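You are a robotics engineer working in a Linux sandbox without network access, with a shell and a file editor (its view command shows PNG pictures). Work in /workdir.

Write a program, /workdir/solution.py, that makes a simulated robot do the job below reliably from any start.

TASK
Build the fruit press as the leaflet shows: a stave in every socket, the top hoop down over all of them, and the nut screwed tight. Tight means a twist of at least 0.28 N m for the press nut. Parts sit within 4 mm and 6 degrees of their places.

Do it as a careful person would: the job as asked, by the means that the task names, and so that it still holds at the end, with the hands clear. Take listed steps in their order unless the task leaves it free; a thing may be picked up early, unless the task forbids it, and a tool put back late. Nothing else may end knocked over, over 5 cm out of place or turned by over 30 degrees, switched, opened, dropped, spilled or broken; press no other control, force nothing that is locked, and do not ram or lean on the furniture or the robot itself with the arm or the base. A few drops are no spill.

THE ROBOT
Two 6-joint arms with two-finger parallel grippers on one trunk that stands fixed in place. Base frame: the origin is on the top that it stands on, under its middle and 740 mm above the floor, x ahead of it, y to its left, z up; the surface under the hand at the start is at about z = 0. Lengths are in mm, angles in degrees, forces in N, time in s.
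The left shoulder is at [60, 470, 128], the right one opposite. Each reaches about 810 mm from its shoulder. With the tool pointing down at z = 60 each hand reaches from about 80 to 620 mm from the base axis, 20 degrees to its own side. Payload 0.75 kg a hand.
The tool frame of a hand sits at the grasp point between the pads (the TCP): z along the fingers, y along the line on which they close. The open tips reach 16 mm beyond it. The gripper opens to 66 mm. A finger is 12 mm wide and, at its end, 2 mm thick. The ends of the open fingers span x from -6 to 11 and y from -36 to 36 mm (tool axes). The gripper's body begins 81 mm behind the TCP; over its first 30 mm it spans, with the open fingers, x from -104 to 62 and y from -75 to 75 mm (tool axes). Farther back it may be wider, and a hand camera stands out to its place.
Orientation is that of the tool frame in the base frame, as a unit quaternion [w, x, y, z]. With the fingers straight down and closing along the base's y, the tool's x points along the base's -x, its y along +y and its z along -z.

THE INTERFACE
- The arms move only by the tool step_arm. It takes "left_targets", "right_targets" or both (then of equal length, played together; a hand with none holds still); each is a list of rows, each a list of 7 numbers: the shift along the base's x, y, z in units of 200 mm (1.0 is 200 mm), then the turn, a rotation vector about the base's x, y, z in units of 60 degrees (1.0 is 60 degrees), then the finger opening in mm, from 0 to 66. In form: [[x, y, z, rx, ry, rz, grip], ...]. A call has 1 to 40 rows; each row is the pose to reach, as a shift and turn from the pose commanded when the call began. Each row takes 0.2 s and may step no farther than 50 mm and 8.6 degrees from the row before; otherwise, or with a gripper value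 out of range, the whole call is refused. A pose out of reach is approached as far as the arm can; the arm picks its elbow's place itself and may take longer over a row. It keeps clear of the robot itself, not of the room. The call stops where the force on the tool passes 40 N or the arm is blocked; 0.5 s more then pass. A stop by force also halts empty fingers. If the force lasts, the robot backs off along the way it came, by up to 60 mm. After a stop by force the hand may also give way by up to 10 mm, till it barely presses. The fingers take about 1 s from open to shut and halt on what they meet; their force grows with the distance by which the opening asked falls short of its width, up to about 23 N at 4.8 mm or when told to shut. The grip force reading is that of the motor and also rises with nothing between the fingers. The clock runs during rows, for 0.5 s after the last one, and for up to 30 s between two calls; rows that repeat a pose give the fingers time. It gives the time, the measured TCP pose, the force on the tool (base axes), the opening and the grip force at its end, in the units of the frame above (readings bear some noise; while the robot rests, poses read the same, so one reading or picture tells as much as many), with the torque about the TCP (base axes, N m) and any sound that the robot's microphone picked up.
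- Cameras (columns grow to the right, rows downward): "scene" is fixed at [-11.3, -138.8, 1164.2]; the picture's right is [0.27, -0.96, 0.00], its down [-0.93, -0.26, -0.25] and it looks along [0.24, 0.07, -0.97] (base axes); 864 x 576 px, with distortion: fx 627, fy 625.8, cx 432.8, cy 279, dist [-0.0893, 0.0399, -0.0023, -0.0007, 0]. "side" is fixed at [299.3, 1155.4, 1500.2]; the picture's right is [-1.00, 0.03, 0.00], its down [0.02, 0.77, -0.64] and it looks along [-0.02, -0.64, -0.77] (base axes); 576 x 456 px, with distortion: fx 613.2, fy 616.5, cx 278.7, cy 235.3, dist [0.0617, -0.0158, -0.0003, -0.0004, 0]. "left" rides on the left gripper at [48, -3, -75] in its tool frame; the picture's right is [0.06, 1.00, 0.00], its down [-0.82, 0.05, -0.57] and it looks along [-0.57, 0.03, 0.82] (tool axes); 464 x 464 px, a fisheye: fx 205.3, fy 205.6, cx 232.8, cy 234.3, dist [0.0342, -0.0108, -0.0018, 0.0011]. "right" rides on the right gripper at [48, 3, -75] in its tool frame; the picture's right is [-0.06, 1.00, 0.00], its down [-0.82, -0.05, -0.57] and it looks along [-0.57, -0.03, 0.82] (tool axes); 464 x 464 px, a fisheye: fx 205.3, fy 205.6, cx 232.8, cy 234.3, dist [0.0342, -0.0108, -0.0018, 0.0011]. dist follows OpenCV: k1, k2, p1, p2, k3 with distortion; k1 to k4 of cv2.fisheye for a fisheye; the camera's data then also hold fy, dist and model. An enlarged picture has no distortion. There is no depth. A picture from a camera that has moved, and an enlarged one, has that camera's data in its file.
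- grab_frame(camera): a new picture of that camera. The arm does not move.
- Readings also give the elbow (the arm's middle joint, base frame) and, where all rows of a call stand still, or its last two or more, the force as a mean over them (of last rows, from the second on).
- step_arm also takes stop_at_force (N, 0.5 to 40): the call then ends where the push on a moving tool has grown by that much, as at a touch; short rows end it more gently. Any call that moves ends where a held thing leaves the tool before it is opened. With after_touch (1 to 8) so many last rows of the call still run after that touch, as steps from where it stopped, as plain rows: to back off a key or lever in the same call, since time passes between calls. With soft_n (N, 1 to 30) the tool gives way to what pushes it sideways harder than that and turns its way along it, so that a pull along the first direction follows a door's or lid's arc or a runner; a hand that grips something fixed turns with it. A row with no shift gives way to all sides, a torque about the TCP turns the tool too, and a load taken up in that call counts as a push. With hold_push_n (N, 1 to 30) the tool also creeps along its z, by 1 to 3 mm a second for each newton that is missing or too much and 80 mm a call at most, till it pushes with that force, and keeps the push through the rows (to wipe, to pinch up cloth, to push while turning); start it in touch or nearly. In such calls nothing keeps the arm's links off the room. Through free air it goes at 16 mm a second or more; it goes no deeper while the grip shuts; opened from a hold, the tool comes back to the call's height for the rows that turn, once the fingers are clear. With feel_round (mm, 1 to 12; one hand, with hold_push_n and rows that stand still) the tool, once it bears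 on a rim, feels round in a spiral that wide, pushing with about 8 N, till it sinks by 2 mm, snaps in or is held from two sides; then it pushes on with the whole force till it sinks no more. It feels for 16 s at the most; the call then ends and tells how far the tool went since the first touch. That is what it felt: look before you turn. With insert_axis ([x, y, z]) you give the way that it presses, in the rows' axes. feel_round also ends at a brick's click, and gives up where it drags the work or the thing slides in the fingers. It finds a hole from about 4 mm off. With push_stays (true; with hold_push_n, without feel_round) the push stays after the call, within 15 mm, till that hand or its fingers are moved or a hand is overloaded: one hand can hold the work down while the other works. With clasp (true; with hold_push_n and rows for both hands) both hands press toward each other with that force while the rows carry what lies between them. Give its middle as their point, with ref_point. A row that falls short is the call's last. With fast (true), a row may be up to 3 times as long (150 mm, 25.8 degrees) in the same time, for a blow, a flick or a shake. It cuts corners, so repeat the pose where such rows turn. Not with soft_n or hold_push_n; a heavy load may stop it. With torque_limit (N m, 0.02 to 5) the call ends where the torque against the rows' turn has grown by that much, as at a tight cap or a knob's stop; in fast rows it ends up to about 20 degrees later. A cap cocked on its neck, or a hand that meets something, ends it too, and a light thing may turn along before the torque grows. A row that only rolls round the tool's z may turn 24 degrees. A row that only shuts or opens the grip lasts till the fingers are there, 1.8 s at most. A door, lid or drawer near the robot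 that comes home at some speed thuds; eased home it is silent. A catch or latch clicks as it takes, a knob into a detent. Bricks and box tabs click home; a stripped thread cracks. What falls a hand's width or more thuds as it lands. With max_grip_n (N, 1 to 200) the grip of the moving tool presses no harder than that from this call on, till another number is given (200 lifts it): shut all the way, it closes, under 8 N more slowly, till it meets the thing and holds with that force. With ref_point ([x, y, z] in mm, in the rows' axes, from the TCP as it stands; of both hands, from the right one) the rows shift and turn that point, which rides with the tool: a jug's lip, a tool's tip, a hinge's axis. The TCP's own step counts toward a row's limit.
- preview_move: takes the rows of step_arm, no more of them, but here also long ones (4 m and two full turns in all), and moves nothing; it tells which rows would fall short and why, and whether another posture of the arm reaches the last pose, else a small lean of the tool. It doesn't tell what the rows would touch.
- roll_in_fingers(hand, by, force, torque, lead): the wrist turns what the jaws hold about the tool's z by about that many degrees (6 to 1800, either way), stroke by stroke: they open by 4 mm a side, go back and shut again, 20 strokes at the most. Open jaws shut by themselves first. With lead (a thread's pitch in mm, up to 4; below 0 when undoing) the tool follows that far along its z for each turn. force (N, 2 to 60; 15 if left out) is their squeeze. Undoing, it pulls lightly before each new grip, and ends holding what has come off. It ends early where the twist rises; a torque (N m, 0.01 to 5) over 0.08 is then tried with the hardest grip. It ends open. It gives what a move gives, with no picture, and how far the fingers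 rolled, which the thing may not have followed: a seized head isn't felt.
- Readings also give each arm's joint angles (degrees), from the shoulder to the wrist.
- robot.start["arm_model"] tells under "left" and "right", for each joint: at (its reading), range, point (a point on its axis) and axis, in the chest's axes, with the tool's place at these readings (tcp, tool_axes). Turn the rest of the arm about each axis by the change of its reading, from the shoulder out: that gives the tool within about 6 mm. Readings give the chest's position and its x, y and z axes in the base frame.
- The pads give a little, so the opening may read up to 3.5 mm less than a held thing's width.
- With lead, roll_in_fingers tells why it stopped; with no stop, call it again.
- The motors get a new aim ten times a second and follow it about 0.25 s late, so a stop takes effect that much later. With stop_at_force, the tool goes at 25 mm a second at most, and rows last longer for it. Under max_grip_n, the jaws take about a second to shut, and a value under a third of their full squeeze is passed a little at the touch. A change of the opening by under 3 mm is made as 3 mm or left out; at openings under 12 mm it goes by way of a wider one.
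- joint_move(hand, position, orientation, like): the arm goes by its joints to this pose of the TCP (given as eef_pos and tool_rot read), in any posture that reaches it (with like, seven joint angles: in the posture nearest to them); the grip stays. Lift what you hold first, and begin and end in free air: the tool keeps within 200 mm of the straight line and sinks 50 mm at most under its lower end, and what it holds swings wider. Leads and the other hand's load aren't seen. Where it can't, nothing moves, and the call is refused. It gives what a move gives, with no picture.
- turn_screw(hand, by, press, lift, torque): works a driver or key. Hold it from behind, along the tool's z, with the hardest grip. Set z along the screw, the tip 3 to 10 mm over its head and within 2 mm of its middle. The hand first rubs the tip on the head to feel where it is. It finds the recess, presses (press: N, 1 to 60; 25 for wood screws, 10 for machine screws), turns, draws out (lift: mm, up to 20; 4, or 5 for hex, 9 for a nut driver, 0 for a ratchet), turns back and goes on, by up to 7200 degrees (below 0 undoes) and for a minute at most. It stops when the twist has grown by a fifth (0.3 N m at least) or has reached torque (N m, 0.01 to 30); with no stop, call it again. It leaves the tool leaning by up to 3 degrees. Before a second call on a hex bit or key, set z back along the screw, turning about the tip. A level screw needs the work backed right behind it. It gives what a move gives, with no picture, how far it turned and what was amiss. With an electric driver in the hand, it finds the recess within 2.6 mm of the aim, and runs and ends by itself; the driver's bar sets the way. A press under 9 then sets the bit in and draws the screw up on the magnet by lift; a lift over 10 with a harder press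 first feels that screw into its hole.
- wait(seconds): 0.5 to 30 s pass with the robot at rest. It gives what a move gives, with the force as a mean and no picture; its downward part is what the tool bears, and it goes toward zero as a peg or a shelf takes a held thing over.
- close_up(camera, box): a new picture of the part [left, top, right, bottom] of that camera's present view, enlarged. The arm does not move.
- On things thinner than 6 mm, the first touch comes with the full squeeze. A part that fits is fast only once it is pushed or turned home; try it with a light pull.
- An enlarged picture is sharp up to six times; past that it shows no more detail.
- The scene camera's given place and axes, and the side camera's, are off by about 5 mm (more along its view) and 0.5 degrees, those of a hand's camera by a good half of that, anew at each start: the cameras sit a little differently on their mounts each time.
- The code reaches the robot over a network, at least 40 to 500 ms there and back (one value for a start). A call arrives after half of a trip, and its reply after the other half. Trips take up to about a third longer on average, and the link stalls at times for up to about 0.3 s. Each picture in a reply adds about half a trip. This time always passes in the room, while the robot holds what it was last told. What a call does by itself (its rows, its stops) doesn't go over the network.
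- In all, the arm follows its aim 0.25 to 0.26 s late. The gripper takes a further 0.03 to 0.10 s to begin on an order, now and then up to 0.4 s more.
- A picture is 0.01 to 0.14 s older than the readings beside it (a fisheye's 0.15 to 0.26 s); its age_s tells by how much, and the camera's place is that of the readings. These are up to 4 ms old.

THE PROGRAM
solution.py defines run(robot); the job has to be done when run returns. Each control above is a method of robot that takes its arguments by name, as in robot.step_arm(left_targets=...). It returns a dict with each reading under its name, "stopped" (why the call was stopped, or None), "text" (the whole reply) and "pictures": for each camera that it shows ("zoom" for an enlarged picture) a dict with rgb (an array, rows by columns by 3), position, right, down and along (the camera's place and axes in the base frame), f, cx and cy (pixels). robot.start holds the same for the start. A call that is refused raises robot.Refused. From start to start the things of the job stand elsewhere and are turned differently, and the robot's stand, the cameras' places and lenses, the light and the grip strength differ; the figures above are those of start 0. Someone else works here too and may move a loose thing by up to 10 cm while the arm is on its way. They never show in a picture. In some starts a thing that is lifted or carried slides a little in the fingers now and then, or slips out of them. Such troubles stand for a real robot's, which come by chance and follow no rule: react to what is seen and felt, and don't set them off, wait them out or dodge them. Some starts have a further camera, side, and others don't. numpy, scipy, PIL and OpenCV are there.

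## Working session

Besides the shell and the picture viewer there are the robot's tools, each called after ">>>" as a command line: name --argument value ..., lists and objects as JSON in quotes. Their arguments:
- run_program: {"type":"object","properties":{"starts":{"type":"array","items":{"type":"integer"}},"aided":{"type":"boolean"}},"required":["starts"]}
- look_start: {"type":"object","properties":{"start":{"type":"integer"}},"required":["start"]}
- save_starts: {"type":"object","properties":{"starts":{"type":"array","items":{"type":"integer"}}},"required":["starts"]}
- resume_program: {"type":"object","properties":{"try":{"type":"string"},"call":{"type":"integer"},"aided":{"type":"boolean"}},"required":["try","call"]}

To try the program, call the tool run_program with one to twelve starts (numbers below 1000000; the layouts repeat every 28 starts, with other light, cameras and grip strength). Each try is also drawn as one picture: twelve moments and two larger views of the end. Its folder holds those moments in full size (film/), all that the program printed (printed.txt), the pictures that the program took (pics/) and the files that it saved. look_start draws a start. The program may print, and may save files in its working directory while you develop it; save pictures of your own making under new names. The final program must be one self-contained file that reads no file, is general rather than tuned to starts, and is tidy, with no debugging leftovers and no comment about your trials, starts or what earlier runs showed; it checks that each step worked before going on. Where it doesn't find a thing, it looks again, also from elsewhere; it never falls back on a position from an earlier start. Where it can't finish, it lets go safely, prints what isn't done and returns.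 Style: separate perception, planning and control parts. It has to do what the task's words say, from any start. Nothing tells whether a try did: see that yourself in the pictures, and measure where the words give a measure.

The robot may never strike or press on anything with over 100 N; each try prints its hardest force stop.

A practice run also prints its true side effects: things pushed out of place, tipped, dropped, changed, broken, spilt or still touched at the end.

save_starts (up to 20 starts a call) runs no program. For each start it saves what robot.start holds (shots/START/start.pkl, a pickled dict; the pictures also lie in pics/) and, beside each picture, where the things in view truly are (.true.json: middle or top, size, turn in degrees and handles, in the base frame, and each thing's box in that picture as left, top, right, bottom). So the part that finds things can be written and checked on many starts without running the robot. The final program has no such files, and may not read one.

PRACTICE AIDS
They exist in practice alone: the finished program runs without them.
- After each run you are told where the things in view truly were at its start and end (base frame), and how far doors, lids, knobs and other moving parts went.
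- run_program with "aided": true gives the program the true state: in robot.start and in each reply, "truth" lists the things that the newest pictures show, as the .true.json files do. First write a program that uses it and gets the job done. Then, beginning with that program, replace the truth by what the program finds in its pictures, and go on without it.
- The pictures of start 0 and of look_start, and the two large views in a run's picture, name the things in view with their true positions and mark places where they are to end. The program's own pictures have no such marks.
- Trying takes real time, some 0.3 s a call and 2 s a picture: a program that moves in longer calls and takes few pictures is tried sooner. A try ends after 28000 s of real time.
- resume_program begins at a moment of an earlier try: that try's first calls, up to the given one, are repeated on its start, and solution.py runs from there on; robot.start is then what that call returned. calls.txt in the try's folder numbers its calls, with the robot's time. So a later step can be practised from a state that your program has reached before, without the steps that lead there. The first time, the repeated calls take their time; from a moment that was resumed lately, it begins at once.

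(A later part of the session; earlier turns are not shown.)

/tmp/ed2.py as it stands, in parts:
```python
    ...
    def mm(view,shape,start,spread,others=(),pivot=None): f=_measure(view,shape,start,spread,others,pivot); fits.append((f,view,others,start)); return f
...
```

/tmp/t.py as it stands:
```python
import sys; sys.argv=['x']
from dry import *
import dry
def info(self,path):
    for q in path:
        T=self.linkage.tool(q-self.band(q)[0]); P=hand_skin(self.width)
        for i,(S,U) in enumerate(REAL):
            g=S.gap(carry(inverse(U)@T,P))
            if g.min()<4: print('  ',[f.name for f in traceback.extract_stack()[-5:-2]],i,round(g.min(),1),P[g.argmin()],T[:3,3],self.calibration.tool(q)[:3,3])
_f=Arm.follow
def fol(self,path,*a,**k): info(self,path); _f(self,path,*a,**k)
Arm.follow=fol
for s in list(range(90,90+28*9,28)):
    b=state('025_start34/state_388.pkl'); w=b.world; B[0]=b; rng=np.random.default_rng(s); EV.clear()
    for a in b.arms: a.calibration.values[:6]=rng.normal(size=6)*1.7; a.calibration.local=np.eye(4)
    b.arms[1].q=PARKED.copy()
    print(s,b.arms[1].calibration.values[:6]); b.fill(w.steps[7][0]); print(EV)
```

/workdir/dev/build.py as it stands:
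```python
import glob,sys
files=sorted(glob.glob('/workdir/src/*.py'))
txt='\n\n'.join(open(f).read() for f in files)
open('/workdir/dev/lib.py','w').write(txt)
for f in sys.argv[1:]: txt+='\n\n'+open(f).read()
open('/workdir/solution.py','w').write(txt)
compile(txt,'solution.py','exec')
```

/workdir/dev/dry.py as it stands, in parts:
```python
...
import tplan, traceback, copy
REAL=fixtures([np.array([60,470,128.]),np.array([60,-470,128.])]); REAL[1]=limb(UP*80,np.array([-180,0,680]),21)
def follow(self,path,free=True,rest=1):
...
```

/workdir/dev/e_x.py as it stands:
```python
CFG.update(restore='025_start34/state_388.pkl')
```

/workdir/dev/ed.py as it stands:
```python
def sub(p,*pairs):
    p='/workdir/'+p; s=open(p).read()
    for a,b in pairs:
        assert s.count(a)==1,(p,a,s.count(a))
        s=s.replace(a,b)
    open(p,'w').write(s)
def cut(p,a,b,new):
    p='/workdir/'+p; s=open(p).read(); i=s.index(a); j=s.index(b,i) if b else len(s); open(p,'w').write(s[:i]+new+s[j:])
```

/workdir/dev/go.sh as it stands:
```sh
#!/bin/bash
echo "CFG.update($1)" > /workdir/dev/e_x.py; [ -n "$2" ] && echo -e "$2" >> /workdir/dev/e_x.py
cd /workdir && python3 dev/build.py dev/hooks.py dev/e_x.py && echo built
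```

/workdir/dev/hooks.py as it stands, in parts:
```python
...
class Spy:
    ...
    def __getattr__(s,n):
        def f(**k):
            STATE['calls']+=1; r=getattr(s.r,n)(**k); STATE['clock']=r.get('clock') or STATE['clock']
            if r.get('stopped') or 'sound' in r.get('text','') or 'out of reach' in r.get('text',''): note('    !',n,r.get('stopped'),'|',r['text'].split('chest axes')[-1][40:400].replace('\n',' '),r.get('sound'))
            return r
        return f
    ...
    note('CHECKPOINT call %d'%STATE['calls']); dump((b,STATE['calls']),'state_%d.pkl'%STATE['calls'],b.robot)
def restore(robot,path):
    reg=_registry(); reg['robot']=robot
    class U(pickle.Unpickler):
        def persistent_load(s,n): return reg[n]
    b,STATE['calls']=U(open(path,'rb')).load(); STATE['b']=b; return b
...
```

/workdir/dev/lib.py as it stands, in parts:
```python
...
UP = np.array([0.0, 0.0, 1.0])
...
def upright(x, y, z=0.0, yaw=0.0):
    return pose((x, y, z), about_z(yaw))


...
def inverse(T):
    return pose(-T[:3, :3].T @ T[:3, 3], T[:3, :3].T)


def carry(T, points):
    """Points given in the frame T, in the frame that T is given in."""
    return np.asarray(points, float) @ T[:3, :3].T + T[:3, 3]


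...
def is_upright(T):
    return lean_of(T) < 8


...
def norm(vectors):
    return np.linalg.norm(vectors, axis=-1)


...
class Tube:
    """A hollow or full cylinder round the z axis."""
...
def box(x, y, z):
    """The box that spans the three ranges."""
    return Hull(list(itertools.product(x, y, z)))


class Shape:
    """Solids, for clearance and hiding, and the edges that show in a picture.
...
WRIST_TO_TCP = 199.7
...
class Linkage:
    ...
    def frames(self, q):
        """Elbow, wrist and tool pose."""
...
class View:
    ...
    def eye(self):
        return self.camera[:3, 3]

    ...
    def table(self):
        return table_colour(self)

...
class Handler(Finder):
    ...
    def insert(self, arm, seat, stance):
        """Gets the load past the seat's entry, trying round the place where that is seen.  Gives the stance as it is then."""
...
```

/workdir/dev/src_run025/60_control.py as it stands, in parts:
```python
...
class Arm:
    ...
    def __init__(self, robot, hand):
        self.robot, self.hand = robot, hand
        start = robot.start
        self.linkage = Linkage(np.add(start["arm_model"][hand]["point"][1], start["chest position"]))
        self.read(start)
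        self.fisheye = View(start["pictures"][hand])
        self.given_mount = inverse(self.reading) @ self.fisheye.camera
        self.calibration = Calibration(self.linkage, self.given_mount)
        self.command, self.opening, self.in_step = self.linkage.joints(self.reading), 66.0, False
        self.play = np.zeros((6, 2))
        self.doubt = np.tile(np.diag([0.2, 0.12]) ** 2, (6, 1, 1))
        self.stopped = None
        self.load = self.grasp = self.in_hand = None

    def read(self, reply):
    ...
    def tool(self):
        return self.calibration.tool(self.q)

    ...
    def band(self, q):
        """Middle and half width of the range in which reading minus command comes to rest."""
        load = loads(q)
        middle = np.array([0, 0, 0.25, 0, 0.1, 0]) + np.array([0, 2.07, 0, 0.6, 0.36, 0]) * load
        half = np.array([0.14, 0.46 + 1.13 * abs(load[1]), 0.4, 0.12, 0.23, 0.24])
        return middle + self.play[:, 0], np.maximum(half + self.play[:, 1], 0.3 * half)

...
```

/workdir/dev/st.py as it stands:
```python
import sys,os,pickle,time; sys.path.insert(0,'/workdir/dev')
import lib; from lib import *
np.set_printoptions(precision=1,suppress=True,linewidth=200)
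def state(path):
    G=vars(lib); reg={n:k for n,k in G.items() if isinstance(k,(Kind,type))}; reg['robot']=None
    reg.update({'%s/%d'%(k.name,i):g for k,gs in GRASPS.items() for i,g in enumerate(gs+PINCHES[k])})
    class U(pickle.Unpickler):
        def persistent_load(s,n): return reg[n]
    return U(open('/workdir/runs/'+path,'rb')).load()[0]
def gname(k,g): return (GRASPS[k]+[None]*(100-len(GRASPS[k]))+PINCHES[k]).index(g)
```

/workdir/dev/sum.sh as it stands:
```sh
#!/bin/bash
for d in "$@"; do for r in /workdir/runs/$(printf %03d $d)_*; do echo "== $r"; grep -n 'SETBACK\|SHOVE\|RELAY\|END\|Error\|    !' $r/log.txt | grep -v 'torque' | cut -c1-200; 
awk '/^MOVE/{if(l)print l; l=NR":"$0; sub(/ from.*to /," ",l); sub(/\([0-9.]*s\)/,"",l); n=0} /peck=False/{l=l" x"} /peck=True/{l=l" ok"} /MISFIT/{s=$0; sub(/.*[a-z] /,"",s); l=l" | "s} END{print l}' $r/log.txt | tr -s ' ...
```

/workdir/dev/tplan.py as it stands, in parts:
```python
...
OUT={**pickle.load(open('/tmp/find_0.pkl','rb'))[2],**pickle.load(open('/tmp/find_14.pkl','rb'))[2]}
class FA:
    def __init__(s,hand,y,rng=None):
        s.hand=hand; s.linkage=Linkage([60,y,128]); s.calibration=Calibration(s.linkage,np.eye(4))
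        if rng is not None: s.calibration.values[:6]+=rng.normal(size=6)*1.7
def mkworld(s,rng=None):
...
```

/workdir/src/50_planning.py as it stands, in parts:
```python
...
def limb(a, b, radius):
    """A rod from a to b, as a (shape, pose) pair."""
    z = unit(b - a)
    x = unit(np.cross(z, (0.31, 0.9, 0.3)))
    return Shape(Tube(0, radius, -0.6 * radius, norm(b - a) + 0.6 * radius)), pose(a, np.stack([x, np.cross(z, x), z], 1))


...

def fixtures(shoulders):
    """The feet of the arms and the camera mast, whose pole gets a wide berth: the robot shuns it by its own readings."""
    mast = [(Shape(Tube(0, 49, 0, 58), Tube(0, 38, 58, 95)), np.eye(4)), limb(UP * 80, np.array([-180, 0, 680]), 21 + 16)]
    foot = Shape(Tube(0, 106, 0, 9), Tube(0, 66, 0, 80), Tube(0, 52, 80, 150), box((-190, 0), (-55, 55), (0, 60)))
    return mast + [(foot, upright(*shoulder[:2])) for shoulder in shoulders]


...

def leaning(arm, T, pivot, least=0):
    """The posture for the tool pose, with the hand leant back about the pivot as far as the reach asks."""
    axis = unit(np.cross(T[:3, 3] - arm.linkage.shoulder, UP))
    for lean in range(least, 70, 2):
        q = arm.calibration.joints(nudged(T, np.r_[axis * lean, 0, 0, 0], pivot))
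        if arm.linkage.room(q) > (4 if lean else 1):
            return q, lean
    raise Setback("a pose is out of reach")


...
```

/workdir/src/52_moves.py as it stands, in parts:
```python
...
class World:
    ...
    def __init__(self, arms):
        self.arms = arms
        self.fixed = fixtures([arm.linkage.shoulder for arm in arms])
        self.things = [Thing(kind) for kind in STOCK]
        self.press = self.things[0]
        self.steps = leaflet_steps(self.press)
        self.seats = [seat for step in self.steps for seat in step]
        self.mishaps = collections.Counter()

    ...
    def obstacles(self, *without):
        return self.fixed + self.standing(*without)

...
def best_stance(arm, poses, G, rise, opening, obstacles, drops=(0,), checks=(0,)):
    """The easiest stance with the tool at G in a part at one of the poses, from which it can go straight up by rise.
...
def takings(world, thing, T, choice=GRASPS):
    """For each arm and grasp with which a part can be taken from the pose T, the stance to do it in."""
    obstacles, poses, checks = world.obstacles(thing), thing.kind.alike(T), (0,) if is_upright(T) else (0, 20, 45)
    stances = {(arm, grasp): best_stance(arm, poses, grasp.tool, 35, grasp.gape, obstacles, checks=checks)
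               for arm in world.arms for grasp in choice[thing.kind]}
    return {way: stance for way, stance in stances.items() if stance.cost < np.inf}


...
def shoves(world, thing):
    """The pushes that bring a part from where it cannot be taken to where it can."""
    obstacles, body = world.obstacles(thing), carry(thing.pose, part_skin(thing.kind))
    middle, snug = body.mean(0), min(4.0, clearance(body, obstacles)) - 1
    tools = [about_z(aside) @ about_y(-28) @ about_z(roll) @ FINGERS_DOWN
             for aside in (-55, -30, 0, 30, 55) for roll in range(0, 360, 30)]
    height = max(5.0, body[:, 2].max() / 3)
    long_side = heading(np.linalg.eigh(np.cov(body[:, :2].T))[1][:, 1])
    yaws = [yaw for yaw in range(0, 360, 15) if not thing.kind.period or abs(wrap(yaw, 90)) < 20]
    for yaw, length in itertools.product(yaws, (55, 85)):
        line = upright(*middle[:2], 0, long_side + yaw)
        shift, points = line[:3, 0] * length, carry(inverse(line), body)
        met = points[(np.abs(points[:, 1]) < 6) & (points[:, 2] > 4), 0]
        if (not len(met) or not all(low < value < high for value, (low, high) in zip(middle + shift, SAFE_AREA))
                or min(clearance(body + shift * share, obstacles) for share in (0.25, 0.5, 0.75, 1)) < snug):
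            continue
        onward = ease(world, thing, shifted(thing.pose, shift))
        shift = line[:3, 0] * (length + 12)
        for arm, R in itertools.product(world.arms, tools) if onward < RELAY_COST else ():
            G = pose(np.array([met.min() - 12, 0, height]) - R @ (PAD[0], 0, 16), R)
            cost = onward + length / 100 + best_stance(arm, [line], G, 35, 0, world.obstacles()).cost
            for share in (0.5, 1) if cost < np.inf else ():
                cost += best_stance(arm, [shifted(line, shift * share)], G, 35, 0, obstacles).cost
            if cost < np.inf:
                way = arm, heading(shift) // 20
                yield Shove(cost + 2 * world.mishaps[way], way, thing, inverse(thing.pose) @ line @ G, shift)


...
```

```bash
cd /workdir; cat > /tmp/e.py <<'E'
import sys; sys.path.insert(0,'dev')
from ed import *
cut('src/50_planning.py','def fixtures(shoulders):','def leaning(','''def fixtures(shoulder):
    """The robot's body, given one of its shoulders: the camera mast and the feet of the arms."""
    mast = [(Shape(Tube(0, 49, 0, 58), Tube(0, 38, 58, 95)), np.eye(4)), limb(UP * 80, np.array([-180, 0, 680]), 25)]
    foot = Shape(Tube(0, 106, 0, 9), Tube(0, 66, 0, 80), Tube(0, 52, 80, 150), box((-190, 0), (-55, 55), (0, 60)))
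    return mast + [(foot, upright(shoulder[0], side * shoulder[1])) for side in (1, -1)]


def least_gap(points, obstacles, least):
    """How far the points stay from the (shape, pose) pairs, if that is under least."""
    for shape, T in obstacles:
        middle, size = shape.bounds
        near = points[norm(points - carry(T, middle)) < size + max(least, 0)]
        if len(near):
            least = min(least, shape.gap(carry(inverse(T), near)).min())
    return least


def clearance(points, obstacles, radius=0.0):
    """How far balls round the points stay from the obstacles, up to 40 mm.  They may come right down to the table."""
    return least_gap(points, obstacles, min(40.0 + radius, points[:, 2].min() + 8)) - radius


def arm_clearance(arm, q, points, obstacles):
    """The clearance of the forearm and of points that ride with the tool.

    The robot shuns its own body by the commanded pose, so that has to be clear too.
    """
    T, commanded = arm.calibration.tool(q), arm.linkage.tool(q - arm.band(q)[0])
    forearm = np.linspace(arm.linkage.frames(q)[0], carry(T, UP * -WRIST_TO_TCP), 20)
    gap = min(clearance(carry(T, points), obstacles), clearance(forearm, obstacles, 35))
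    return least_gap(carry(commanded, points), arm.body, gap)


''')
sub('src/52_moves.py',
("self.fixed = fixtures([arm.linkage.shoulder for arm in arms])","self.fixed = arms[0].body"),
("(0,) if is_upright(T) else (0, 20, 45)","(0,) if thing.seat else (0, 20, 45)"),
("best_stance(arm, [line], G, 35, 0, world.obstacles()).cost","best_stance(arm, [line], G, 35, 0, world.obstacles(), checks=(0, 25, 50)).cost"),
("for share in (0.5, 1) if cost < np.inf else ():","for share in (0.35, 0.7, 1) if cost < np.inf else ():"))
sub('src/60_control.py',("        self.read(start)\n","        self.body = fixtures(self.linkage.shoulder)\n        self.read(start)\n"))
sub('dev/st.py',("def state(path):","Arm.body=fixtures(np.array([60,470,128.]))\ndef state(path):"))
sub('dev/hooks.py',("def restore(robot,path):","Arm.body=fixtures(np.array([60,470,128.]))\ndef restore(robot,path):"),
("r['text'].split('chest axes')[-1][40:400].replace('\\n',' ')","' '.join(l for l in r['text'].split('\\n') if not l.startswith(('left_','right_','chest','clock')))[:300]"))
sub('dev/dry.py',("REAL=fixtures([np.array([60,470,128.]),np.array([60,-470,128.])])","REAL=fixtures(np.array([60,470,128.]))"))
sub('dev/tplan.py',("class FA:\n","class FA:\n    body=fixtures(np.array([60,470,128.]))\n    def band(s,q): return np.zeros(6),np.zeros(6)\n"))
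E
python3 /tmp/e.py; sed -n '/^def fixtures/,/^def leaning/p' src/50_planning.py | tail -8;  python3 dev/build.py; cd dev; export OMP_NUM_THREADS=1 PYTHONPATH=/workdir/dev:$PYTHONPATH; (timeout 560 python3 /tmp/t.py > /tmp/d1.txt 2>&1 &  timeout 560 python3 dry.py 22 50 78 90 > /tmp/d2.txt 2>&1; wait); cat /tmp/d1.txt /tmp/d2.txt
```

```text
    """
    T, commanded = arm.calibration.tool(q), arm.linkage.tool(q - arm.band(q)[0])
    forearm = np.linspace(arm.linkage.frames(q)[0], carry(T, UP * -WRIST_TO_TCP), 20)
    gap = min(clearance(carry(T, points), obstacles), clearance(forearm, obstacles, 35))
    return least_gap(carry(commanded, points), arm.body, gap)


def leaning(arm, T, pivot, least=0):
90 [2.99 2.04 1.1  0.01 0.2  2.7 ]
['SHOVE']
118 [-0.88  0.53  1.39 -0.05 -2.4  -0.93]
['SHOVE']
146 [-2.54 -2.01 -1.33 -1.38 -0.85 -2.14]
['SHOVE']
174 [-2.1   0.31  1.   -1.02  0.49 -0.24]
['SHOVE']
202 [ 1.5   1.08  2.4  -1.02 -2.23  0.59]
['SHOVE']
230 [-3.82  0.67 -0.88 -0.57  4.16  1.09]
['SHOVE']
258 [-0.56  0.12  0.02 -2.66  0.57 -0.93]
['SHOVE']
286 [-0.3   0.15  0.3  -0.8   3.69  0.1 ]
['SHOVE', 'relay(press block)']
314 [ 0.22  0.26 -0.25 -0.11 -3.12 -0.89]
['SHOVE']
22 22  OK SHOVE 129s
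50 22  OK SHOVE 123s
78 22  OK SHOVE 131s
90 6  OK SHOVE 126s
```

```bash
cd /workdir; dev/go.sh "restore='025_start34/state_388.pkl'"; cd dev; export OMP_NUM_THREADS=1 PYTHONPATH=/workdir/dev:$PYTHONPATH; (nohup python3 dry.py $(seq 100 127) > /tmp/d1.txt 2>&1 &)
```

```text
built
```

>>> resume_program --try "025_start34" --call 388

```text
start 34: the program ran to its end; ended at 1343 s after 180 calls; force stops 0; side effects: none; picture: runs/028_start34/film.png
truly, at the start (base frame, mm): strainer disc middle [221.0, -60.0, 8.0], turned -99.0 degrees; lower hoop middle [454.0, 479.0, 10.0], turned -43.0 degrees; top hoop middle [312.0, -254.0, 10.0], turned 87.0 degrees; oak stave middle [153.0, 244.0, 61.0], turned -1.0 degrees; oak stave middle [198.0, 243.0, 61.0], turned -1.0 degrees; oak stave middle [243.0, 242.0, 61.0], turned -1.0 degrees; oak stave middle [288.0, 241.0, 61.0], turned -1.0 degrees; oak stave middle [333.0, 240.0, 61.0], turned -1.0 degrees; oak stave middle [220.0, 340.0, 61.0], turned -3.0 degrees; oak stave middle [265.0, 338.0, 61.0], turned -3.0 degrees; oak stave middle [310.0, 335.0, 61.0], turned -3.0 degrees; oak stave middle [355.0, 333.0, 61.0], turned -3.0 degrees; oak stave middle [400.0, 330.0, 61.0], turned -3.0 degrees; press plate middle [382.0, -55.0, 13.0], turned 160.0 degrees; press block middle [10.0, -89.0, 20.0], turned 169.0 degrees; press block middle [69.0, -247.0, 20.0], turned 160.0 degrees
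truly, at the end (base frame, mm): strainer disc middle [310.0, 80.0, 48.0], turned -87.0 degrees; lower hoop middle [310.0, 81.0, 72.0], turned -146.0 degrees; top hoop middle [311.0, 81.0, 144.0], turned 162.0 degrees; oak stave middle [357.0, 45.0, 95.0], turned -36.0 degrees; oak stave middle [368.0, 80.0, 95.0], turned 0.0 degrees; oak stave middle [328.0, 135.0, 95.0], turned 72.0 degrees; oak stave middle [357.0, 114.0, 95.0], turned 36.0 degrees; oak stave middle [292.0, 135.0, 95.0], turned 108.0 degrees; oak stave middle [293.0, 25.0, 95.0], turned 72.0 degrees; oak stave middle [263.0, 114.0, 95.0], turned -36.0 degrees; oak stave middle [252.0, 80.0, 95.0], turned 0.0 degrees; oak stave middle [263.0, 46.0, 95.0], turned 36.0 degrees; oak stave middle [328.0, 25.0, 95.0], turned -72.0 degrees; press plate middle [311.0, 79.0, 68.0], turned 144.0 degrees; press block middle [311.0, 81.0, 138.0], turned 0.0 degrees; press block middle [310.0, 79.0, 99.0], turned 90.0 degrees
[]
```

```bash
cd /workdir; dev/sum.sh 28; grep stroke runs/028_start34/log.txt | tail -2; grep see_nut runs/028_start34/log.txt | tail -1; cat /tmp/d1.txt
```

```text
== /workdir/runs/028_start34
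2:SHOVE press block right cost 4.5 from [  9.  -90.6   0. ] by [66.8  5.5  0. ] (18.0s)
142:END calls 568 clock 1343 cpu 67
18:MOVE press block left grasp 5 cost 3.2 drop 0 [ -0. 0. 119.] ok | 0.37 [ 0. 0.5 -0.1 -0.3 1.5 0.1]
44:MOVE washer left grasp 3 cost 1.7 drop 6 [ -0. 0. 158.] ok | 0.33 [ -0.2 0.8 -60. 0.3 -0.1 1.5]
70:MOVE press nut left grasp 11 cost 2.0 drop 0 [ -0. 0. 179.] ok | 0.19 [ -0.3 0.6 -82.5 0.3 0.5 -0.8]
  stroke=False l [ -0.9  -1.1 218.3] lean 0.1 w43.2 c554 t1305 +5 twist 0.08
  stroke=True l [  0.2  -0.3 213.7] lean 0.0 w40.9 c565 t1332 +10 twist 0.73
  see_nut l [ -0.1  -1.  213.8] lean 0.1 w40.9 c566 t1332 +1 [312.4  79.4 167.7 -99.6]
100 16 ['press plate->[ 370. -290.]', 'press nut->[ 65. 285.]', 'strainer disc->[308. -36.]'] OK relay(press plate) 113s
101 17 ['top hoop->[ 261. -381.]', 'strainer disc->[  97. -282.]', 'top hoop->[ 233. -348.]'] OK  114s
102 18 ['press block->[ 366. -185.]', 'press block->[  45. -240.]', 'press block->[ 415. -126.]'] OK  94s
103 19 ['press plate->[480. 139.]', 'washer->[168. 322.]', 'press plate->[502. 200.]'] OK  108s
```

```bash
cd /workdir; dev/go.sh "" "del experiment"; rm -rf dev/src_run029; cp -r src dev/src_run029
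```

```text
built
```

>>> run_program --starts '[50,33,44,52,55,51,39,46]'

```text
start 50: the program ran to its end; ended at 1664 s after 650 calls; force stops 0; side effects: none; picture: runs/029_start50/film.png
truly, at the start (base frame, mm): strainer disc middle [286.0, -195.0, 8.0], turned 33.0 degrees; lower hoop middle [475.0, 504.0, 10.0], turned -88.0 degrees; top hoop middle [368.0, -395.0, 10.0], turned -142.0 degrees; oak stave middle [285.0, 161.0, 61.0], turned -7.0 degrees; oak stave middle [330.0, 156.0, 61.0], turned -7.0 degrees; oak stave middle [374.0, 151.0, 61.0], turned -7.0 degrees; oak stave middle [419.0, 145.0, 61.0], turned -7.0 degrees; oak stave middle [464.0, 140.0, 61.0], turned -7.0 degrees; oak stave middle [302.0, 276.0, 61.0], turned -8.0 degrees; oak stave middle [347.0, 269.0, 61.0], turned -8.0 degrees; oak stave middle [391.0, 263.0, 61.0], turned -8.0 degrees; oak stave middle [436.0, 257.0, 61.0], turned -8.0 degrees; oak stave middle [480.0, 250.0, 61.0], turned -8.0 degrees; press plate middle [101.0, -97.0, 13.0], turned 171.0 degrees; press block middle [436.0, 32.0, 20.0], turned 90.0 degrees; press block middle [96.0, -324.0, 20.0], turned 66.0 degrees
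truly, at the end (base frame, mm): strainer disc middle [310.0, 30.0, 48.0], turned -38.0 degrees; lower hoop middle [310.0, 30.0, 72.0], turned 153.0 degrees; top hoop middle [310.0, 31.0, 144.0], turned -67.0 degrees; oak stave middle [328.0, -25.0, 95.0], turned -72.0 degrees; oak stave middle [368.0, 30.0, 95.0], turned 0.0 degrees; oak stave middle [328.0, 85.0, 95.0], turned 72.0 degrees; oak stave middle [357.0, 64.0, 95.0], turned 36.0 degrees; oak stave middle [263.0, -4.0, 95.0], turned 36.0 degrees; oak stave middle [292.0, -25.0, 95.0], turned 72.0 degrees; oak stave middle [292.0, 85.0, 95.0], turned 108.0 degrees; oak stave middle [263.0, 64.0, 95.0], turned -36.0 degrees; oak stave middle [253.0, 30.0, 95.0], turned 0.0 degrees; oak stave middle [357.0, -4.0, 95.0], turned -36.0 degrees; press plate middle [310.0, 30.0, 68.0], turned -157.0 degrees; press block middle [311.0, 31.0, 138.0], turned -1.0 degrees; press block middle [309.0, 30.0, 99.0], turned 90.0 degrees
Setback: the press block has moved
The press is built and its nut is tight.

start 33: the program ran to its end; ended at 1529 s after 774 calls; force stops 0; side effects: none; picture: runs/029_start33/film.png
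truly, at the start (base frame, mm): strainer disc middle [132.0, -172.0, 8.0], turned -85.0 degrees; lower hoop middle [526.0, 258.0, 10.0], turned -127.0 degrees; top hoop middle [303.0, -613.0, 10.0], turned 78.0 degrees; oak stave middle [112.0, 30.0, 61.0], turned -1.0 degrees; oak stave middle [157.0, 30.0, 61.0], turned -1.0 degrees; oak stave middle [202.0, 29.0, 61.0], turned -1.0 degrees; oak stave middle [247.0, 28.0, 61.0], turned -1.0 degrees; oak stave middle [292.0, 28.0, 61.0], turned -1.0 degrees; oak stave middle [149.0, 148.0, 61.0], turned -11.0 degrees; oak stave middle [193.0, 140.0, 61.0], turned -11.0 degrees; oak stave middle [237.0, 131.0, 61.0], turned -11.0 degrees; oak stave middle [282.0, 123.0, 61.0], turned -11.0 degrees; oak stave middle [326.0, 115.0, 61.0], turned -11.0 degrees; press plate middle [387.0, -325.0, 13.0], turned 99.0 degrees; press block middle [43.0, -302.0, 20.0], turned -56.0 degrees; press block middle [203.0, -289.0, 20.0], turned 151.0 degrees
truly, at the end (base frame, mm): strainer disc middle [310.0, -120.0, 48.0], turned -97.0 degrees; lower hoop middle [309.0, -120.0, 72.0], turned -128.0 degrees; top hoop middle [310.0, -120.0, 144.0], turned 168.0 degrees; oak stave middle [328.0, -65.0, 95.0], turned -109.0 degrees; oak stave middle [356.0, -86.0, 95.0], turned 36.0 degrees; oak stave middle [368.0, -120.0, 95.0], turned 0.0 degrees; oak stave middle [328.0, -175.0, 95.0], turned -72.0 degrees; oak stave middle [357.0, -154.0, 95.0], turned -36.0 degrees; oak stave middle [263.0, -154.0, 95.0], turned 36.0 degrees; oak stave middle [292.0, -175.0, 95.0], turned -108.0 degrees; oak stave middle [263.0, -86.0, 95.0], turned -36.0 degrees; oak stave middle [252.0, -120.0, 95.0], turned 0.0 degrees; oak stave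 middle [292.0, -65.0, 95.0], turned -72.0 degrees; press plate middle [310.0, -120.0, 68.0], turned 127.0 degrees; press block middle [309.0, -121.0, 99.0], turned -90.0 degrees; press block middle [311.0, -118.0, 138.0], turned -180.0 degrees
Setback: the stave does not go in
The press is built and its nut is tight.

start 44: the program ran to its end; ended at 1483 s after 634 calls; force stops 2, the hardest at 40 N; side effects: none; picture: runs/029_start44/film.png
truly, at the start (base frame, mm): strainer disc middle [241.0, -60.0, 8.0], turned -94.0 degrees; lower hoop middle [442.0, 601.0, 10.0], turned 70.0 degrees; top hoop middle [59.0, -234.0, 10.0], turned 14.0 degrees; oak stave middle [331.0, 303.0, 61.0], turned 3.0 degrees; oak stave middle [376.0, 305.0, 61.0], turned 3.0 degrees; oak stave middle [421.0, 308.0, 61.0], turned 3.0 degrees; oak stave middle [466.0, 310.0, 61.0], turned 3.0 degrees; oak stave middle [511.0, 313.0, 61.0], turned 3.0 degrees; oak stave middle [238.0, 403.0, 61.0], turned 9.0 degrees; oak stave middle [282.0, 409.0, 61.0], turned 9.0 degrees; oak stave middle [327.0, 416.0, 61.0], turned 9.0 degrees; oak stave middle [371.0, 423.0, 61.0], turned 9.0 degrees; oak stave middle [416.0, 429.0, 61.0], turned 9.0 degrees; press plate middle [427.0, -242.0, 13.0], turned -31.0 degrees; press block middle [358.0, -122.0, 20.0], turned -42.0 degrees; press block middle [94.0, -42.0, 20.0], turned 105.0 degrees
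truly, at the end (base frame, mm): strainer disc middle [310.0, 130.0, 48.0], turned -84.0 degrees; lower hoop middle [309.0, 130.0, 72.0], turned -48.0 degrees; top hoop middle [310.0, 130.0, 144.0], turned -19.0 degrees; oak stave middle [328.0, 75.0, 95.0], turned 108.0 degrees; oak stave middle [357.0, 96.0, 95.0], turned -36.0 degrees; oak stave middle [368.0, 130.0, 95.0], turned 0.0 degrees; oak stave middle [357.0, 164.0, 95.0], turned 36.0 degrees; oak stave middle [252.0, 130.0, 95.0], turned 0.0 degrees; oak stave middle [264.0, 164.0, 95.0], turned -36.0 degrees; oak stave middle [292.0, 185.0, 95.0], turned 108.0 degrees; oak stave middle [328.0, 185.0, 95.0], turned 72.0 degrees; oak stave middle [293.0, 75.0, 95.0], turned 72.0 degrees; oak stave middle [263.0, 95.0, 95.0], turned 36.0 degrees; press plate middle [310.0, 131.0, 68.0], turned 10.0 degrees; press block middle [311.0, 130.0, 138.0], turned 0.0 degrees; press block middle [310.0, 131.0, 99.0], turned 90.0 degrees
Setback: the left arm was stopped: stopped in row 15 (left hand): the force on the tool passed its limit at 40 N (the readings are from after the stop); the commanded pose is now the measured one
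The press is built and its nut is tight.

start 52: the program ran to its end; ended at 1672 s after 863 calls; force stops 2, the hardest at 48 N; side effects: none; picture: runs/029_start52/film.png
truly, at the start (base frame, mm): strainer disc middle [244.0, -84.0, 8.0], turned 33.0 degrees; lower hoop middle [406.0, 633.0, 10.0], turned -107.0 degrees; top hoop middle [394.0, -270.0, 10.0], turned -121.0 degrees; oak stave middle [285.0, 302.0, 61.0], turned -13.0 degrees; oak stave middle [329.0, 293.0, 61.0], turned -13.0 degrees; oak stave middle [373.0, 283.0, 61.0], turned -13.0 degrees; oak stave middle [417.0, 273.0, 61.0], turned -13.0 degrees; oak stave middle [461.0, 263.0, 61.0], turned -13.0 degrees; oak stave middle [292.0, 384.0, 61.0], turned 3.0 degrees; oak stave middle [337.0, 386.0, 61.0], turned 3.0 degrees; oak stave middle [382.0, 388.0, 61.0], turned 3.0 degrees; oak stave middle [427.0, 390.0, 61.0], turned 3.0 degrees; oak stave middle [472.0, 393.0, 61.0], turned 3.0 degrees; press plate middle [445.0, 6.0, 13.0], turned 97.0 degrees; press block middle [131.0, 89.0, 20.0], turned 28.0 degrees; press block middle [157.0, -215.0, 20.0], turned 27.0 degrees
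truly, at the end (base frame, mm): strainer disc middle [310.0, 129.0, 48.0], turned 55.0 degrees; lower hoop middle [311.0, 130.0, 72.0], turned -139.0 degrees; top hoop middle [310.0, 130.0, 144.0], turned -18.0 degrees; oak stave middle [328.0, 75.0, 95.0], turned 107.0 degrees; oak stave middle [368.0, 130.0, 95.0], turned 0.0 degrees; oak stave middle [357.0, 164.0, 95.0], turned 36.0 degrees; oak stave middle [263.0, 164.0, 95.0], turned -35.0 degrees; oak stave middle [263.0, 96.0, 95.0], turned 36.0 degrees; oak stave middle [356.0, 96.0, 95.0], turned -36.0 degrees; oak stave middle [328.0, 185.0, 95.0], turned 72.0 degrees; oak stave middle [292.0, 185.0, 95.0], turned 108.0 degrees; oak stave middle [292.0, 74.0, 95.0], turned 72.0 degrees; oak stave middle [252.0, 130.0, 95.0], turned 0.0 degrees; press plate middle [309.0, 130.0, 68.0], turned 109.0 degrees; press block middle [310.0, 130.0, 99.0], turned 90.0 degrees; press block middle [311.0, 129.0, 138.0], turned 179.0 degrees
Setback: the top hoop has moved
Setback: the washer sticks on its way down
Setback: the press nut has moved
Setback: the left arm was stopped: stopped in row 5 (left hand): the force on the tool passed its limit at 48 N (the readings are from after the stop); the commanded pose is now the measured one
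Setback: the fingers did not get to the press nut
Setback: the press nut has moved
Setback: the left arm was stopped: stopped in row 5 (left hand): the force on the tool passed its limit at 48 N (the readings are from after the stop); the commanded pose is now the measured one
The press is built and its nut is tight.

start 55: the program ran to its end; ended at 1088 s after 534 calls; force stops 0; side effects: none; picture: runs/029_start55/film.png
truly, at the start (base frame, mm): strainer disc middle [125.0, -115.0, 8.0], turned -76.0 degrees; lower hoop middle [268.0, 500.0, 10.0], turned 150.0 degrees; top hoop middle [227.0, -391.0, 10.0], turned 132.0 degrees; oak stave middle [292.0, 179.0, 61.0], turned 8.0 degrees; oak stave middle [336.0, 185.0, 61.0], turned 8.0 degrees; oak stave middle [381.0, 191.0, 61.0], turned 8.0 degrees; oak stave middle [426.0, 197.0, 61.0], turned 8.0 degrees; oak stave middle [470.0, 203.0, 61.0], turned 8.0 degrees; oak stave middle [324.0, 309.0, 61.0], turned -7.0 degrees; oak stave middle [369.0, 303.0, 61.0], turned -7.0 degrees; oak stave middle [413.0, 298.0, 61.0], turned -7.0 degrees; oak stave middle [458.0, 293.0, 61.0], turned -7.0 degrees; oak stave middle [503.0, 287.0, 61.0], turned -7.0 degrees; press plate middle [425.0, -93.0, 13.0], turned -57.0 degrees; press block middle [390.0, -289.0, 20.0], turned -139.0 degrees; press block middle [286.0, -123.0, 20.0], turned -133.0 degrees
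truly, at the end (base frame, mm): strainer disc middle [310.0, 30.0, 48.0], turned -38.0 degrees; lower hoop middle [310.0, 30.0, 72.0], turned 164.0 degrees; top hoop middle [311.0, 29.0, 144.0], turned -124.0 degrees; oak stave middle [368.0, 30.0, 95.0], turned 0.0 degrees; oak stave middle [328.0, 85.0, 95.0], turned 72.0 degrees; oak stave middle [357.0, 64.0, 95.0], turned 36.0 degrees; oak stave middle [292.0, -26.0, 95.0], turned 72.0 degrees; oak stave middle [292.0, 85.0, 95.0], turned 108.0 degrees; oak stave middle [263.0, 64.0, 95.0], turned -36.0 degrees; oak stave middle [263.0, -4.0, 95.0], turned 36.0 degrees; oak stave middle [252.0, 30.0, 95.0], turned 0.0 degrees; oak stave middle [328.0, -25.0, 95.0], turned -73.0 degrees; oak stave middle [357.0, -4.0, 95.0], turned -36.0 degrees; press plate middle [311.0, 30.0, 68.0], turned -29.0 degrees; press block middle [312.0, 32.0, 138.0], turned 0.0 degrees; press block middle [311.0, 29.0, 99.0], turned -88.0 degrees
The press is built and its nut is tight.

start 51: the program ran to its end; ended at 1183 s after 593 calls; force stops 0; side effects: none; picture: runs/029_start51/film.png
truly, at the start (base frame, mm): strainer disc middle [252.0, -217.0, 8.0], turned 11.0 degrees; lower hoop middle [438.0, 337.0, 10.0], turned 84.0 degrees; top hoop middle [368.0, -394.0, 10.0], turned -155.0 degrees; oak stave middle [120.0, 79.0, 61.0], turned 5.0 degrees; oak stave middle [165.0, 83.0, 61.0], turned 5.0 degrees; oak stave middle [210.0, 87.0, 61.0], turned 5.0 degrees; oak stave middle [255.0, 90.0, 61.0], turned 5.0 degrees; oak stave middle [300.0, 94.0, 61.0], turned 5.0 degrees; oak stave middle [229.0, 186.0, 61.0], turned 1.0 degrees; oak stave middle [274.0, 187.0, 61.0], turned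 1.0 degrees; oak stave middle [319.0, 188.0, 61.0], turned 1.0 degrees; oak stave middle [364.0, 189.0, 61.0], turned 1.0 degrees; oak stave middle [409.0, 190.0, 61.0], turned 1.0 degrees; press plate middle [408.0, -220.0, 13.0], turned 93.0 degrees; press block middle [123.0, -140.0, 20.0], turned 70.0 degrees; press block middle [102.0, -298.0, 20.0], turned 38.0 degrees
truly, at the end (base frame, mm): strainer disc middle [310.0, -70.0, 48.0], turned 10.0 degrees; lower hoop middle [310.0, -70.0, 72.0], turned 98.0 degrees; top hoop middle [310.0, -69.0, 144.0], turned -96.0 degrees; oak stave middle [328.0, -15.0, 95.0], turned 72.0 degrees; oak stave middle [357.0, -36.0, 95.0], turned 36.0 degrees; oak stave middle [328.0, -125.0, 95.0], turned -72.0 degrees; oak stave middle [368.0, -70.0, 95.0], turned 0.0 degrees; oak stave middle [357.0, -104.0, 95.0], turned -36.0 degrees; oak stave middle [292.0, -125.0, 95.0], turned -108.0 degrees; oak stave middle [292.0, -15.0, 95.0], turned 108.0 degrees; oak stave middle [263.0, -36.0, 95.0], turned -36.0 degrees; oak stave middle [252.0, -70.0, 95.0], turned 0.0 degrees; oak stave middle [264.0, -104.0, 95.0], turned 36.0 degrees; press plate middle [310.0, -69.0, 68.0], turned 108.0 degrees; press block middle [311.0, -70.0, 99.0], turned 86.0 degrees; press block middle [309.0, -71.0, 138.0], turned 0.0 degrees
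Setback: the press plate has moved
The press is built and its nut is tight.

start 39: the program ran to its end; ended at 1197 s after 576 calls; force stops 0; side effects: none; picture: runs/029_start39/film.png
truly, at the start (base frame, mm): strainer disc middle [75.0, -152.0, 8.0], turned 159.0 degrees; lower hoop middle [329.0, 448.0, 10.0], turned -17.0 degrees; top hoop middle [388.0, -310.0, 10.0], turned 81.0 degrees; oak stave middle [320.0, 123.0, 61.0], turned 8.0 degrees; oak stave middle [365.0, 129.0, 61.0], turned 8.0 degrees; oak stave middle [409.0, 135.0, 61.0], turned 8.0 degrees; oak stave middle [454.0, 141.0, 61.0], turned 8.0 degrees; oak stave middle [499.0, 147.0, 61.0], turned 8.0 degrees; oak stave middle [273.0, 237.0, 61.0], turned 11.0 degrees; oak stave middle [317.0, 246.0, 61.0], turned 11.0 degrees; oak stave middle [361.0, 254.0, 61.0], turned 11.0 degrees; oak stave middle [405.0, 263.0, 61.0], turned 11.0 degrees; oak stave middle [449.0, 272.0, 61.0], turned 11.0 degrees; press plate middle [440.0, -132.0, 13.0], turned -21.0 degrees; press block middle [112.0, -10.0, 20.0], turned -111.0 degrees; press block middle [243.0, -264.0, 20.0], turned 139.0 degrees
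truly, at the end (base frame, mm): strainer disc middle [310.0, -21.0, 48.0], turned -172.0 degrees; lower hoop middle [310.0, -20.0, 72.0], turned -152.0 degrees; top hoop middle [309.0, -19.0, 144.0], turned 66.0 degrees; oak stave middle [328.0, -75.0, 95.0], turned -72.0 degrees; oak stave middle [368.0, -20.0, 95.0], turned 0.0 degrees; oak stave middle [328.0, 35.0, 95.0], turned 72.0 degrees; oak stave middle [292.0, -75.0, 95.0], turned 72.0 degrees; oak stave middle [357.0, -54.0, 95.0], turned -36.0 degrees; oak stave middle [357.0, 14.0, 95.0], turned 36.0 degrees; oak stave middle [263.0, -55.0, 95.0], turned 36.0 degrees; oak stave middle [293.0, 35.0, 95.0], turned 108.0 degrees; oak stave middle [263.0, 14.0, 95.0], turned -36.0 degrees; oak stave middle [252.0, -20.0, 95.0], turned 0.0 degrees; press plate middle [310.0, -20.0, 68.0], turned -6.0 degrees; press block middle [312.0, -19.0, 138.0], turned 0.0 degrees; press block middle [310.0, -22.0, 99.0], turned 92.0 degrees
Setback: the left arm was stopped: out of reach
The press is built and its nut is tight.

start 46: the program ran to its end; ended at 1318 s after 574 calls; force stops 0; side effects: none; picture: runs/029_start46/film.png
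truly, at the start (base frame, mm): strainer disc middle [140.0, 27.0, 8.0], turned 7.0 degrees; lower hoop middle [518.0, 376.0, 10.0], turned -95.0 degrees; top hoop middle [381.0, -436.0, 10.0], turned 129.0 degrees; oak stave middle [269.0, 214.0, 61.0], turned -4.0 degrees; oak stave middle [314.0, 211.0, 61.0], turned -4.0 degrees; oak stave middle [359.0, 208.0, 61.0], turned -4.0 degrees; oak stave middle [404.0, 205.0, 61.0], turned -4.0 degrees; oak stave middle [449.0, 202.0, 61.0], turned -4.0 degrees; oak stave middle [210.0, 280.0, 61.0], turned 0.0 degrees; oak stave middle [255.0, 280.0, 61.0], turned 0.0 degrees; oak stave middle [300.0, 280.0, 61.0], turned 0.0 degrees; oak stave middle [345.0, 280.0, 61.0], turned 0.0 degrees; oak stave middle [390.0, 280.0, 61.0], turned 0.0 degrees; press plate middle [191.0, -359.0, 13.0], turned 154.0 degrees; press block middle [117.0, -198.0, 20.0], turned 26.0 degrees; press block middle [272.0, -168.0, 20.0], turned 14.0 degrees
truly, at the end (base frame, mm): strainer disc middle [310.0, 30.0, 48.0], turned -7.0 degrees; lower hoop middle [310.0, 29.0, 72.0], turned -96.0 degrees; top hoop middle [310.0, 30.0, 144.0], turned 159.0 degrees; oak stave middle [368.0, 30.0, 95.0], turned 0.0 degrees; oak stave middle [292.0, -25.0, 95.0], turned 72.0 degrees; oak stave middle [263.0, 64.0, 95.0], turned -36.0 degrees; oak stave middle [328.0, -25.0, 95.0], turned -72.0 degrees; oak stave middle [357.0, -4.0, 95.0], turned -36.0 degrees; oak stave middle [328.0, 85.0, 95.0], turned 71.0 degrees; oak stave middle [357.0, 64.0, 95.0], turned 36.0 degrees; oak stave middle [292.0, 85.0, 95.0], turned 108.0 degrees; oak stave middle [263.0, -4.0, 95.0], turned 36.0 degrees; oak stave middle [252.0, 30.0, 95.0], turned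 0.0 degrees; press plate middle [310.0, 29.0, 68.0], turned -98.0 degrees; press block middle [311.0, 31.0, 138.0], turned 0.0 degrees; press block middle [310.0, 31.0, 99.0], turned 91.0 degrees
Setback: the right arm was stopped: out of reach
The press is built and its nut is tight.
```

```bash
cd /workdir; for s in 50 33 44 52 55 51 39 46; do echo "== $s"; grep -n 'SETBACK\|SHOVE\|RELAY\|END\|Error\|    !' runs/029_start$s/log.txt | grep -v 'torque' | cut -c1-260; grep 'stroke' runs/029_start$s/log.txt | tail -1;  grep see_nut runs/029_start$s/log.txt | tail -1; done; cat /tmp/d1.txt
```

```text
== 50
509:SETBACK the press block has moved c421 persist/advance/take/approach/close_in
542:SHOVE press block left cost 7.3 from [435.3  32.6   0. ] by [ 24.6 -93.8   0. ] (30.5s)
697:END calls 650 clock 1664 cpu 234
  stroke=True l [  1.1   1.  213.1] lean 0.2 w42.5 c647 t1653 +11 twist 0.77
  see_nut l [  1.4   0.6 213.4] lean 0.2 w42.5 c648 t1653 +1 [312.5  32.5 168.4  43.6]
== 33
439:SETBACK the stave does not go in c391 fill/persist/advance/leave/insert
718:MOVE press nut left grasp 8 cost 2.2 drop 0 RELAY from [357.4 357.2   0. ] to [-205.3   29.4    0. ] (3.2s)
817:END calls 774 clock 1529 cpu 225
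  stroke=True r [ -1.    0.3 213.6] lean 0.5 w42.0 c771 t1520 +11 twist 0.73
  see_nut r [ -1.    0.3 213.5] lean 0.4 w42.0 c772 t1520 +1 [ 314.7 -118.7  169.6   64.8]
== 44
436:    ! step_arm stopped in row 15 (left hand): the force on the tool passed its limit at 40 N (the readings are from after the stop); the commanded pose is now the measured one | left joints allow a turn about the tool's z of: [190.0, -150.0] stops so far: 
437:SETBACK the left arm was stopped: stopped in row 15 (left hand): the force on the tool passed its limit at 40 N (the readings are from after the stop); the commanded pose is now the measured one c363 travel/go/follow/follow/follow
438:    ! step_arm stopped in row 8 (left hand): the force on the tool passed its limit at 40 N (the readings are from after the stop); the commanded pose is now the measured one | left joints allow a turn about the tool's z of: [190.0, -160.0] stops so far: 2
480:MOVE press plate right grasp 1 cost 1.3 drop 0 RELAY from [ 427.4 -242.1    0. ] to [-110.3 -162.8    0. ] (11.8s)
679:END calls 634 clock 1483 cpu 207
  stroke=True l [  0.4  -0.9 212.7] lean 0.4 w40.9 c631 t1472 +10 twist 0.76
  see_nut l [  0.9  -0.1 213.2] lean 0.4 w40.9 c632 t1472 +1 [ 310.6  132.1  166.  -112.4]
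== 52
519:SETBACK the top hoop has moved c436 persist/advance/take/approach/close_in
679:MOVE press block right grasp 4 cost 1.6 drop 0 RELAY from [ 156.4 -216.6    0. ] to [-172.9 -161.6    0. ] (2.6s)
756:SETBACK the washer sticks on its way down c664 fill/fill/persist/advance/leave
799:SETBACK the press nut has moved c704 persist/advance/take/approach/close_in
809:    ! step_arm stopped in row 5 (left hand): the force on the tool passed its limit at 48 N (the readings are from after the stop); the commanded pose is now the measured one | left joints allow a turn about the tool's z of: [240.0, -110.0] stops so far: 1
810:SETBACK the left arm was stopped: stopped in row 5 (left hand): the force on the tool passed its limit at 48 N (the readings are from after the stop); the commanded pose is now the measured one c713 close_in/slide/follow/follow/follow
823:SETBACK the fingers did not get to the press nut c725 persist/advance/take/approach/close_in
834:SETBACK the press nut has moved c733 persist/advance/take/approach/close_in
844:    ! step_arm stopped in row 5 (left hand): the force on the tool passed its limit at 48 N (the readings are from after the stop); the commanded pose is now the measured one | left joints allow a turn about the tool's z of: [210.0, -140.0] stops so far: 2
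845:SETBACK the left arm was stopped: stopped in row 5 (left hand): the force on the tool passed its limit at 48 N (the readings are from after the stop); the commanded pose is now the measured one c742 close_in/slide/follow/follow/follow
932:END calls 863 clock 1672 cpu 242
  stroke=True l [  0.7  -0.4 215.8] lean 0.0 w40.8 c860 t1664 +11 twist 0.79
  see_nut l [  0.7   0.  215.8] lean 0.1 w40.8 c861 t1664 +1 [312.4 132.8 168.9  46.3]
== 55
618:END calls 534 clock 1088 cpu 175
  stroke=True l [  0.3  -0.5 213.8] lean 0.5 w40.2 c531 t1079 +11 twist 0.71
  see_nut l [  0.5   0.2 213.7] lean 0.6 w40.2 c532 t1079 +1 [315.7  32.2 168.1 -77. ]
== 51
470:SETBACK the press plate has moved c369 persist/advance/take/approach/close_in
666:END calls 593 clock 1183 cpu 199
  stroke=True r [  0.5   0.3 215.8] lean 0.3 w42.4 c590 t1175 +12 twist 0.73
  see_nut r [  0.1   0.3 216.3] lean 0.4 w42.4 c591 t1175 +1 [312.  -68.9 169.9  72. ]
== 39
545:    ! step_arm None | left hand out of reach, approached as far as the arm can: row 2 (row 2: the arm would meet the robot's body; short by 11.0 mm and 1.0 degrees) left joints allow a turn about the tool's z of: [0.0, -10.0] None
546:SETBACK the left arm was stopped: out of reach c433 close_in/slide/follow/follow/follow
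652:END calls 576 clock 1197 cpu 188
  stroke=True r [ -0.1   0.1 217. ] lean 0.4 w43.1 c573 t1188 +10 twist 0.73
  see_nut r [ -0.4  -0.3 217. ] lean 0.3 w43.1 c574 t1188 +1 [313.  -18.4 169.7  72.8]
== 46
450:    ! step_arm None | right hand out of reach, approached as far as the arm can: row 3 (row 3: the arm would meet the robot's body; short by 4.0 mm and 0.0 degrees) right joints allow a turn about the tool's z of: [10.0, 0.0] None
451:SETBACK the right arm was stopped: out of reach c355 close_in/slide/follow/follow/follow
637:END calls 574 clock 1318 cpu 183
  stroke=True l [ -0.7  -0.8 215.8] lean 0.2 w40.3 c571 t1308 +11 twist 0.76
  see_nut l [ -0.9  -0.7 215.7] lean 0.2 w40.3 c572 t1308 +1 [313.1  26.2 168.8 -78. ]
100 16 ['press plate->[ 370. -290.]', 'press nut->[ 65. 285.]', 'strainer disc->[308. -36.]'] OK relay(press plate) 113s
101 17 ['top hoop->[ 261. -381.]', 'strainer disc->[  97. -282.]', 'top hoop->[ 233. -348.]'] OK  114s
102 18 ['press block->[ 366. -185.]', 'press block->[  45. -240.]', 'press block->[ 415. -126.]'] OK  94s
103 19 ['press plate->[480. 139.]', 'washer->[168. 322.]', 'press plate->[502. 200.]'] OK  108s
104 20 ['press nut->[316. 339.]', 'washer->[ 90. 335.]', 'press block->[ 239. -307.]'] OK  175s
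105 21 ['lower hoop->[509. 517.]', 'press plate->[ 292. -136.]', 'strainer disc->[  26. -197.]'] OK  200s
106 22 ['press plate->[ 94. -55.]', 'top hoop->[ 423. -385.]', 'press block->[475.  54.]'] OK  160s
107 23 ['press block->[ 148. -290.]', 'top hoop->[ 424. -404.]', 'press plate->[ 470. -256.]'] OK  154s
108 24 ['washer->[208. 488.]', 'top hoop->[ 363. -355.]', 'press plate->[405. -17.]'] OK relay(press block) 153s
109 25 ['press block->[ 135. -261.]', 'washer->[  8. 291.]', 'press nut->[124. 202.]'] OK  117s
110 26 ['press plate->[ 289. -276.]', 'press block->[ 265. -485.]', 'top hoop->[ 397. -520.]'] OK  151s
111 27 ['press nut->[ 69. 274.]', 'press block->[ 337. -152.]', 'press block->[ 472. -337.]'] OK relay(press block) 147s
112 0 ['washer->[157. 158.]', 'washer->[106. 158.]', 'press nut->[363. 407.]'] OK  121s
113 1 ['washer->[221. 432.]', 'press nut->[322. 463.]', 'press nut->[338. 505.]'] OK  106s
114 2 ['press nut->[ 80. 325.]', 'lower hoop->[549. 402.]', 'press block->[ 270. -269.]'] OK  111s
115 3 ['washer->[411.  81.]', 'press nut->[273. 339.]', 'top hoop->[ 265. -523.]'] OK  108s
116 4 ['press block->[ 113. -308.]', 'press nut->[180. 340.]', 'press nut->[224. 287.]'] OK  91s
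117 5 ['press nut->[458. 356.]', 'press block->[ 105. -280.]', 'lower hoop->[511. 217.]'] OK relay(press nut) 110s
118 6 ['washer->[534. 248.]', 'press block->[ 116. -303.]', 'press plate->[339. -91.]'] OK SHOVE 129s
```

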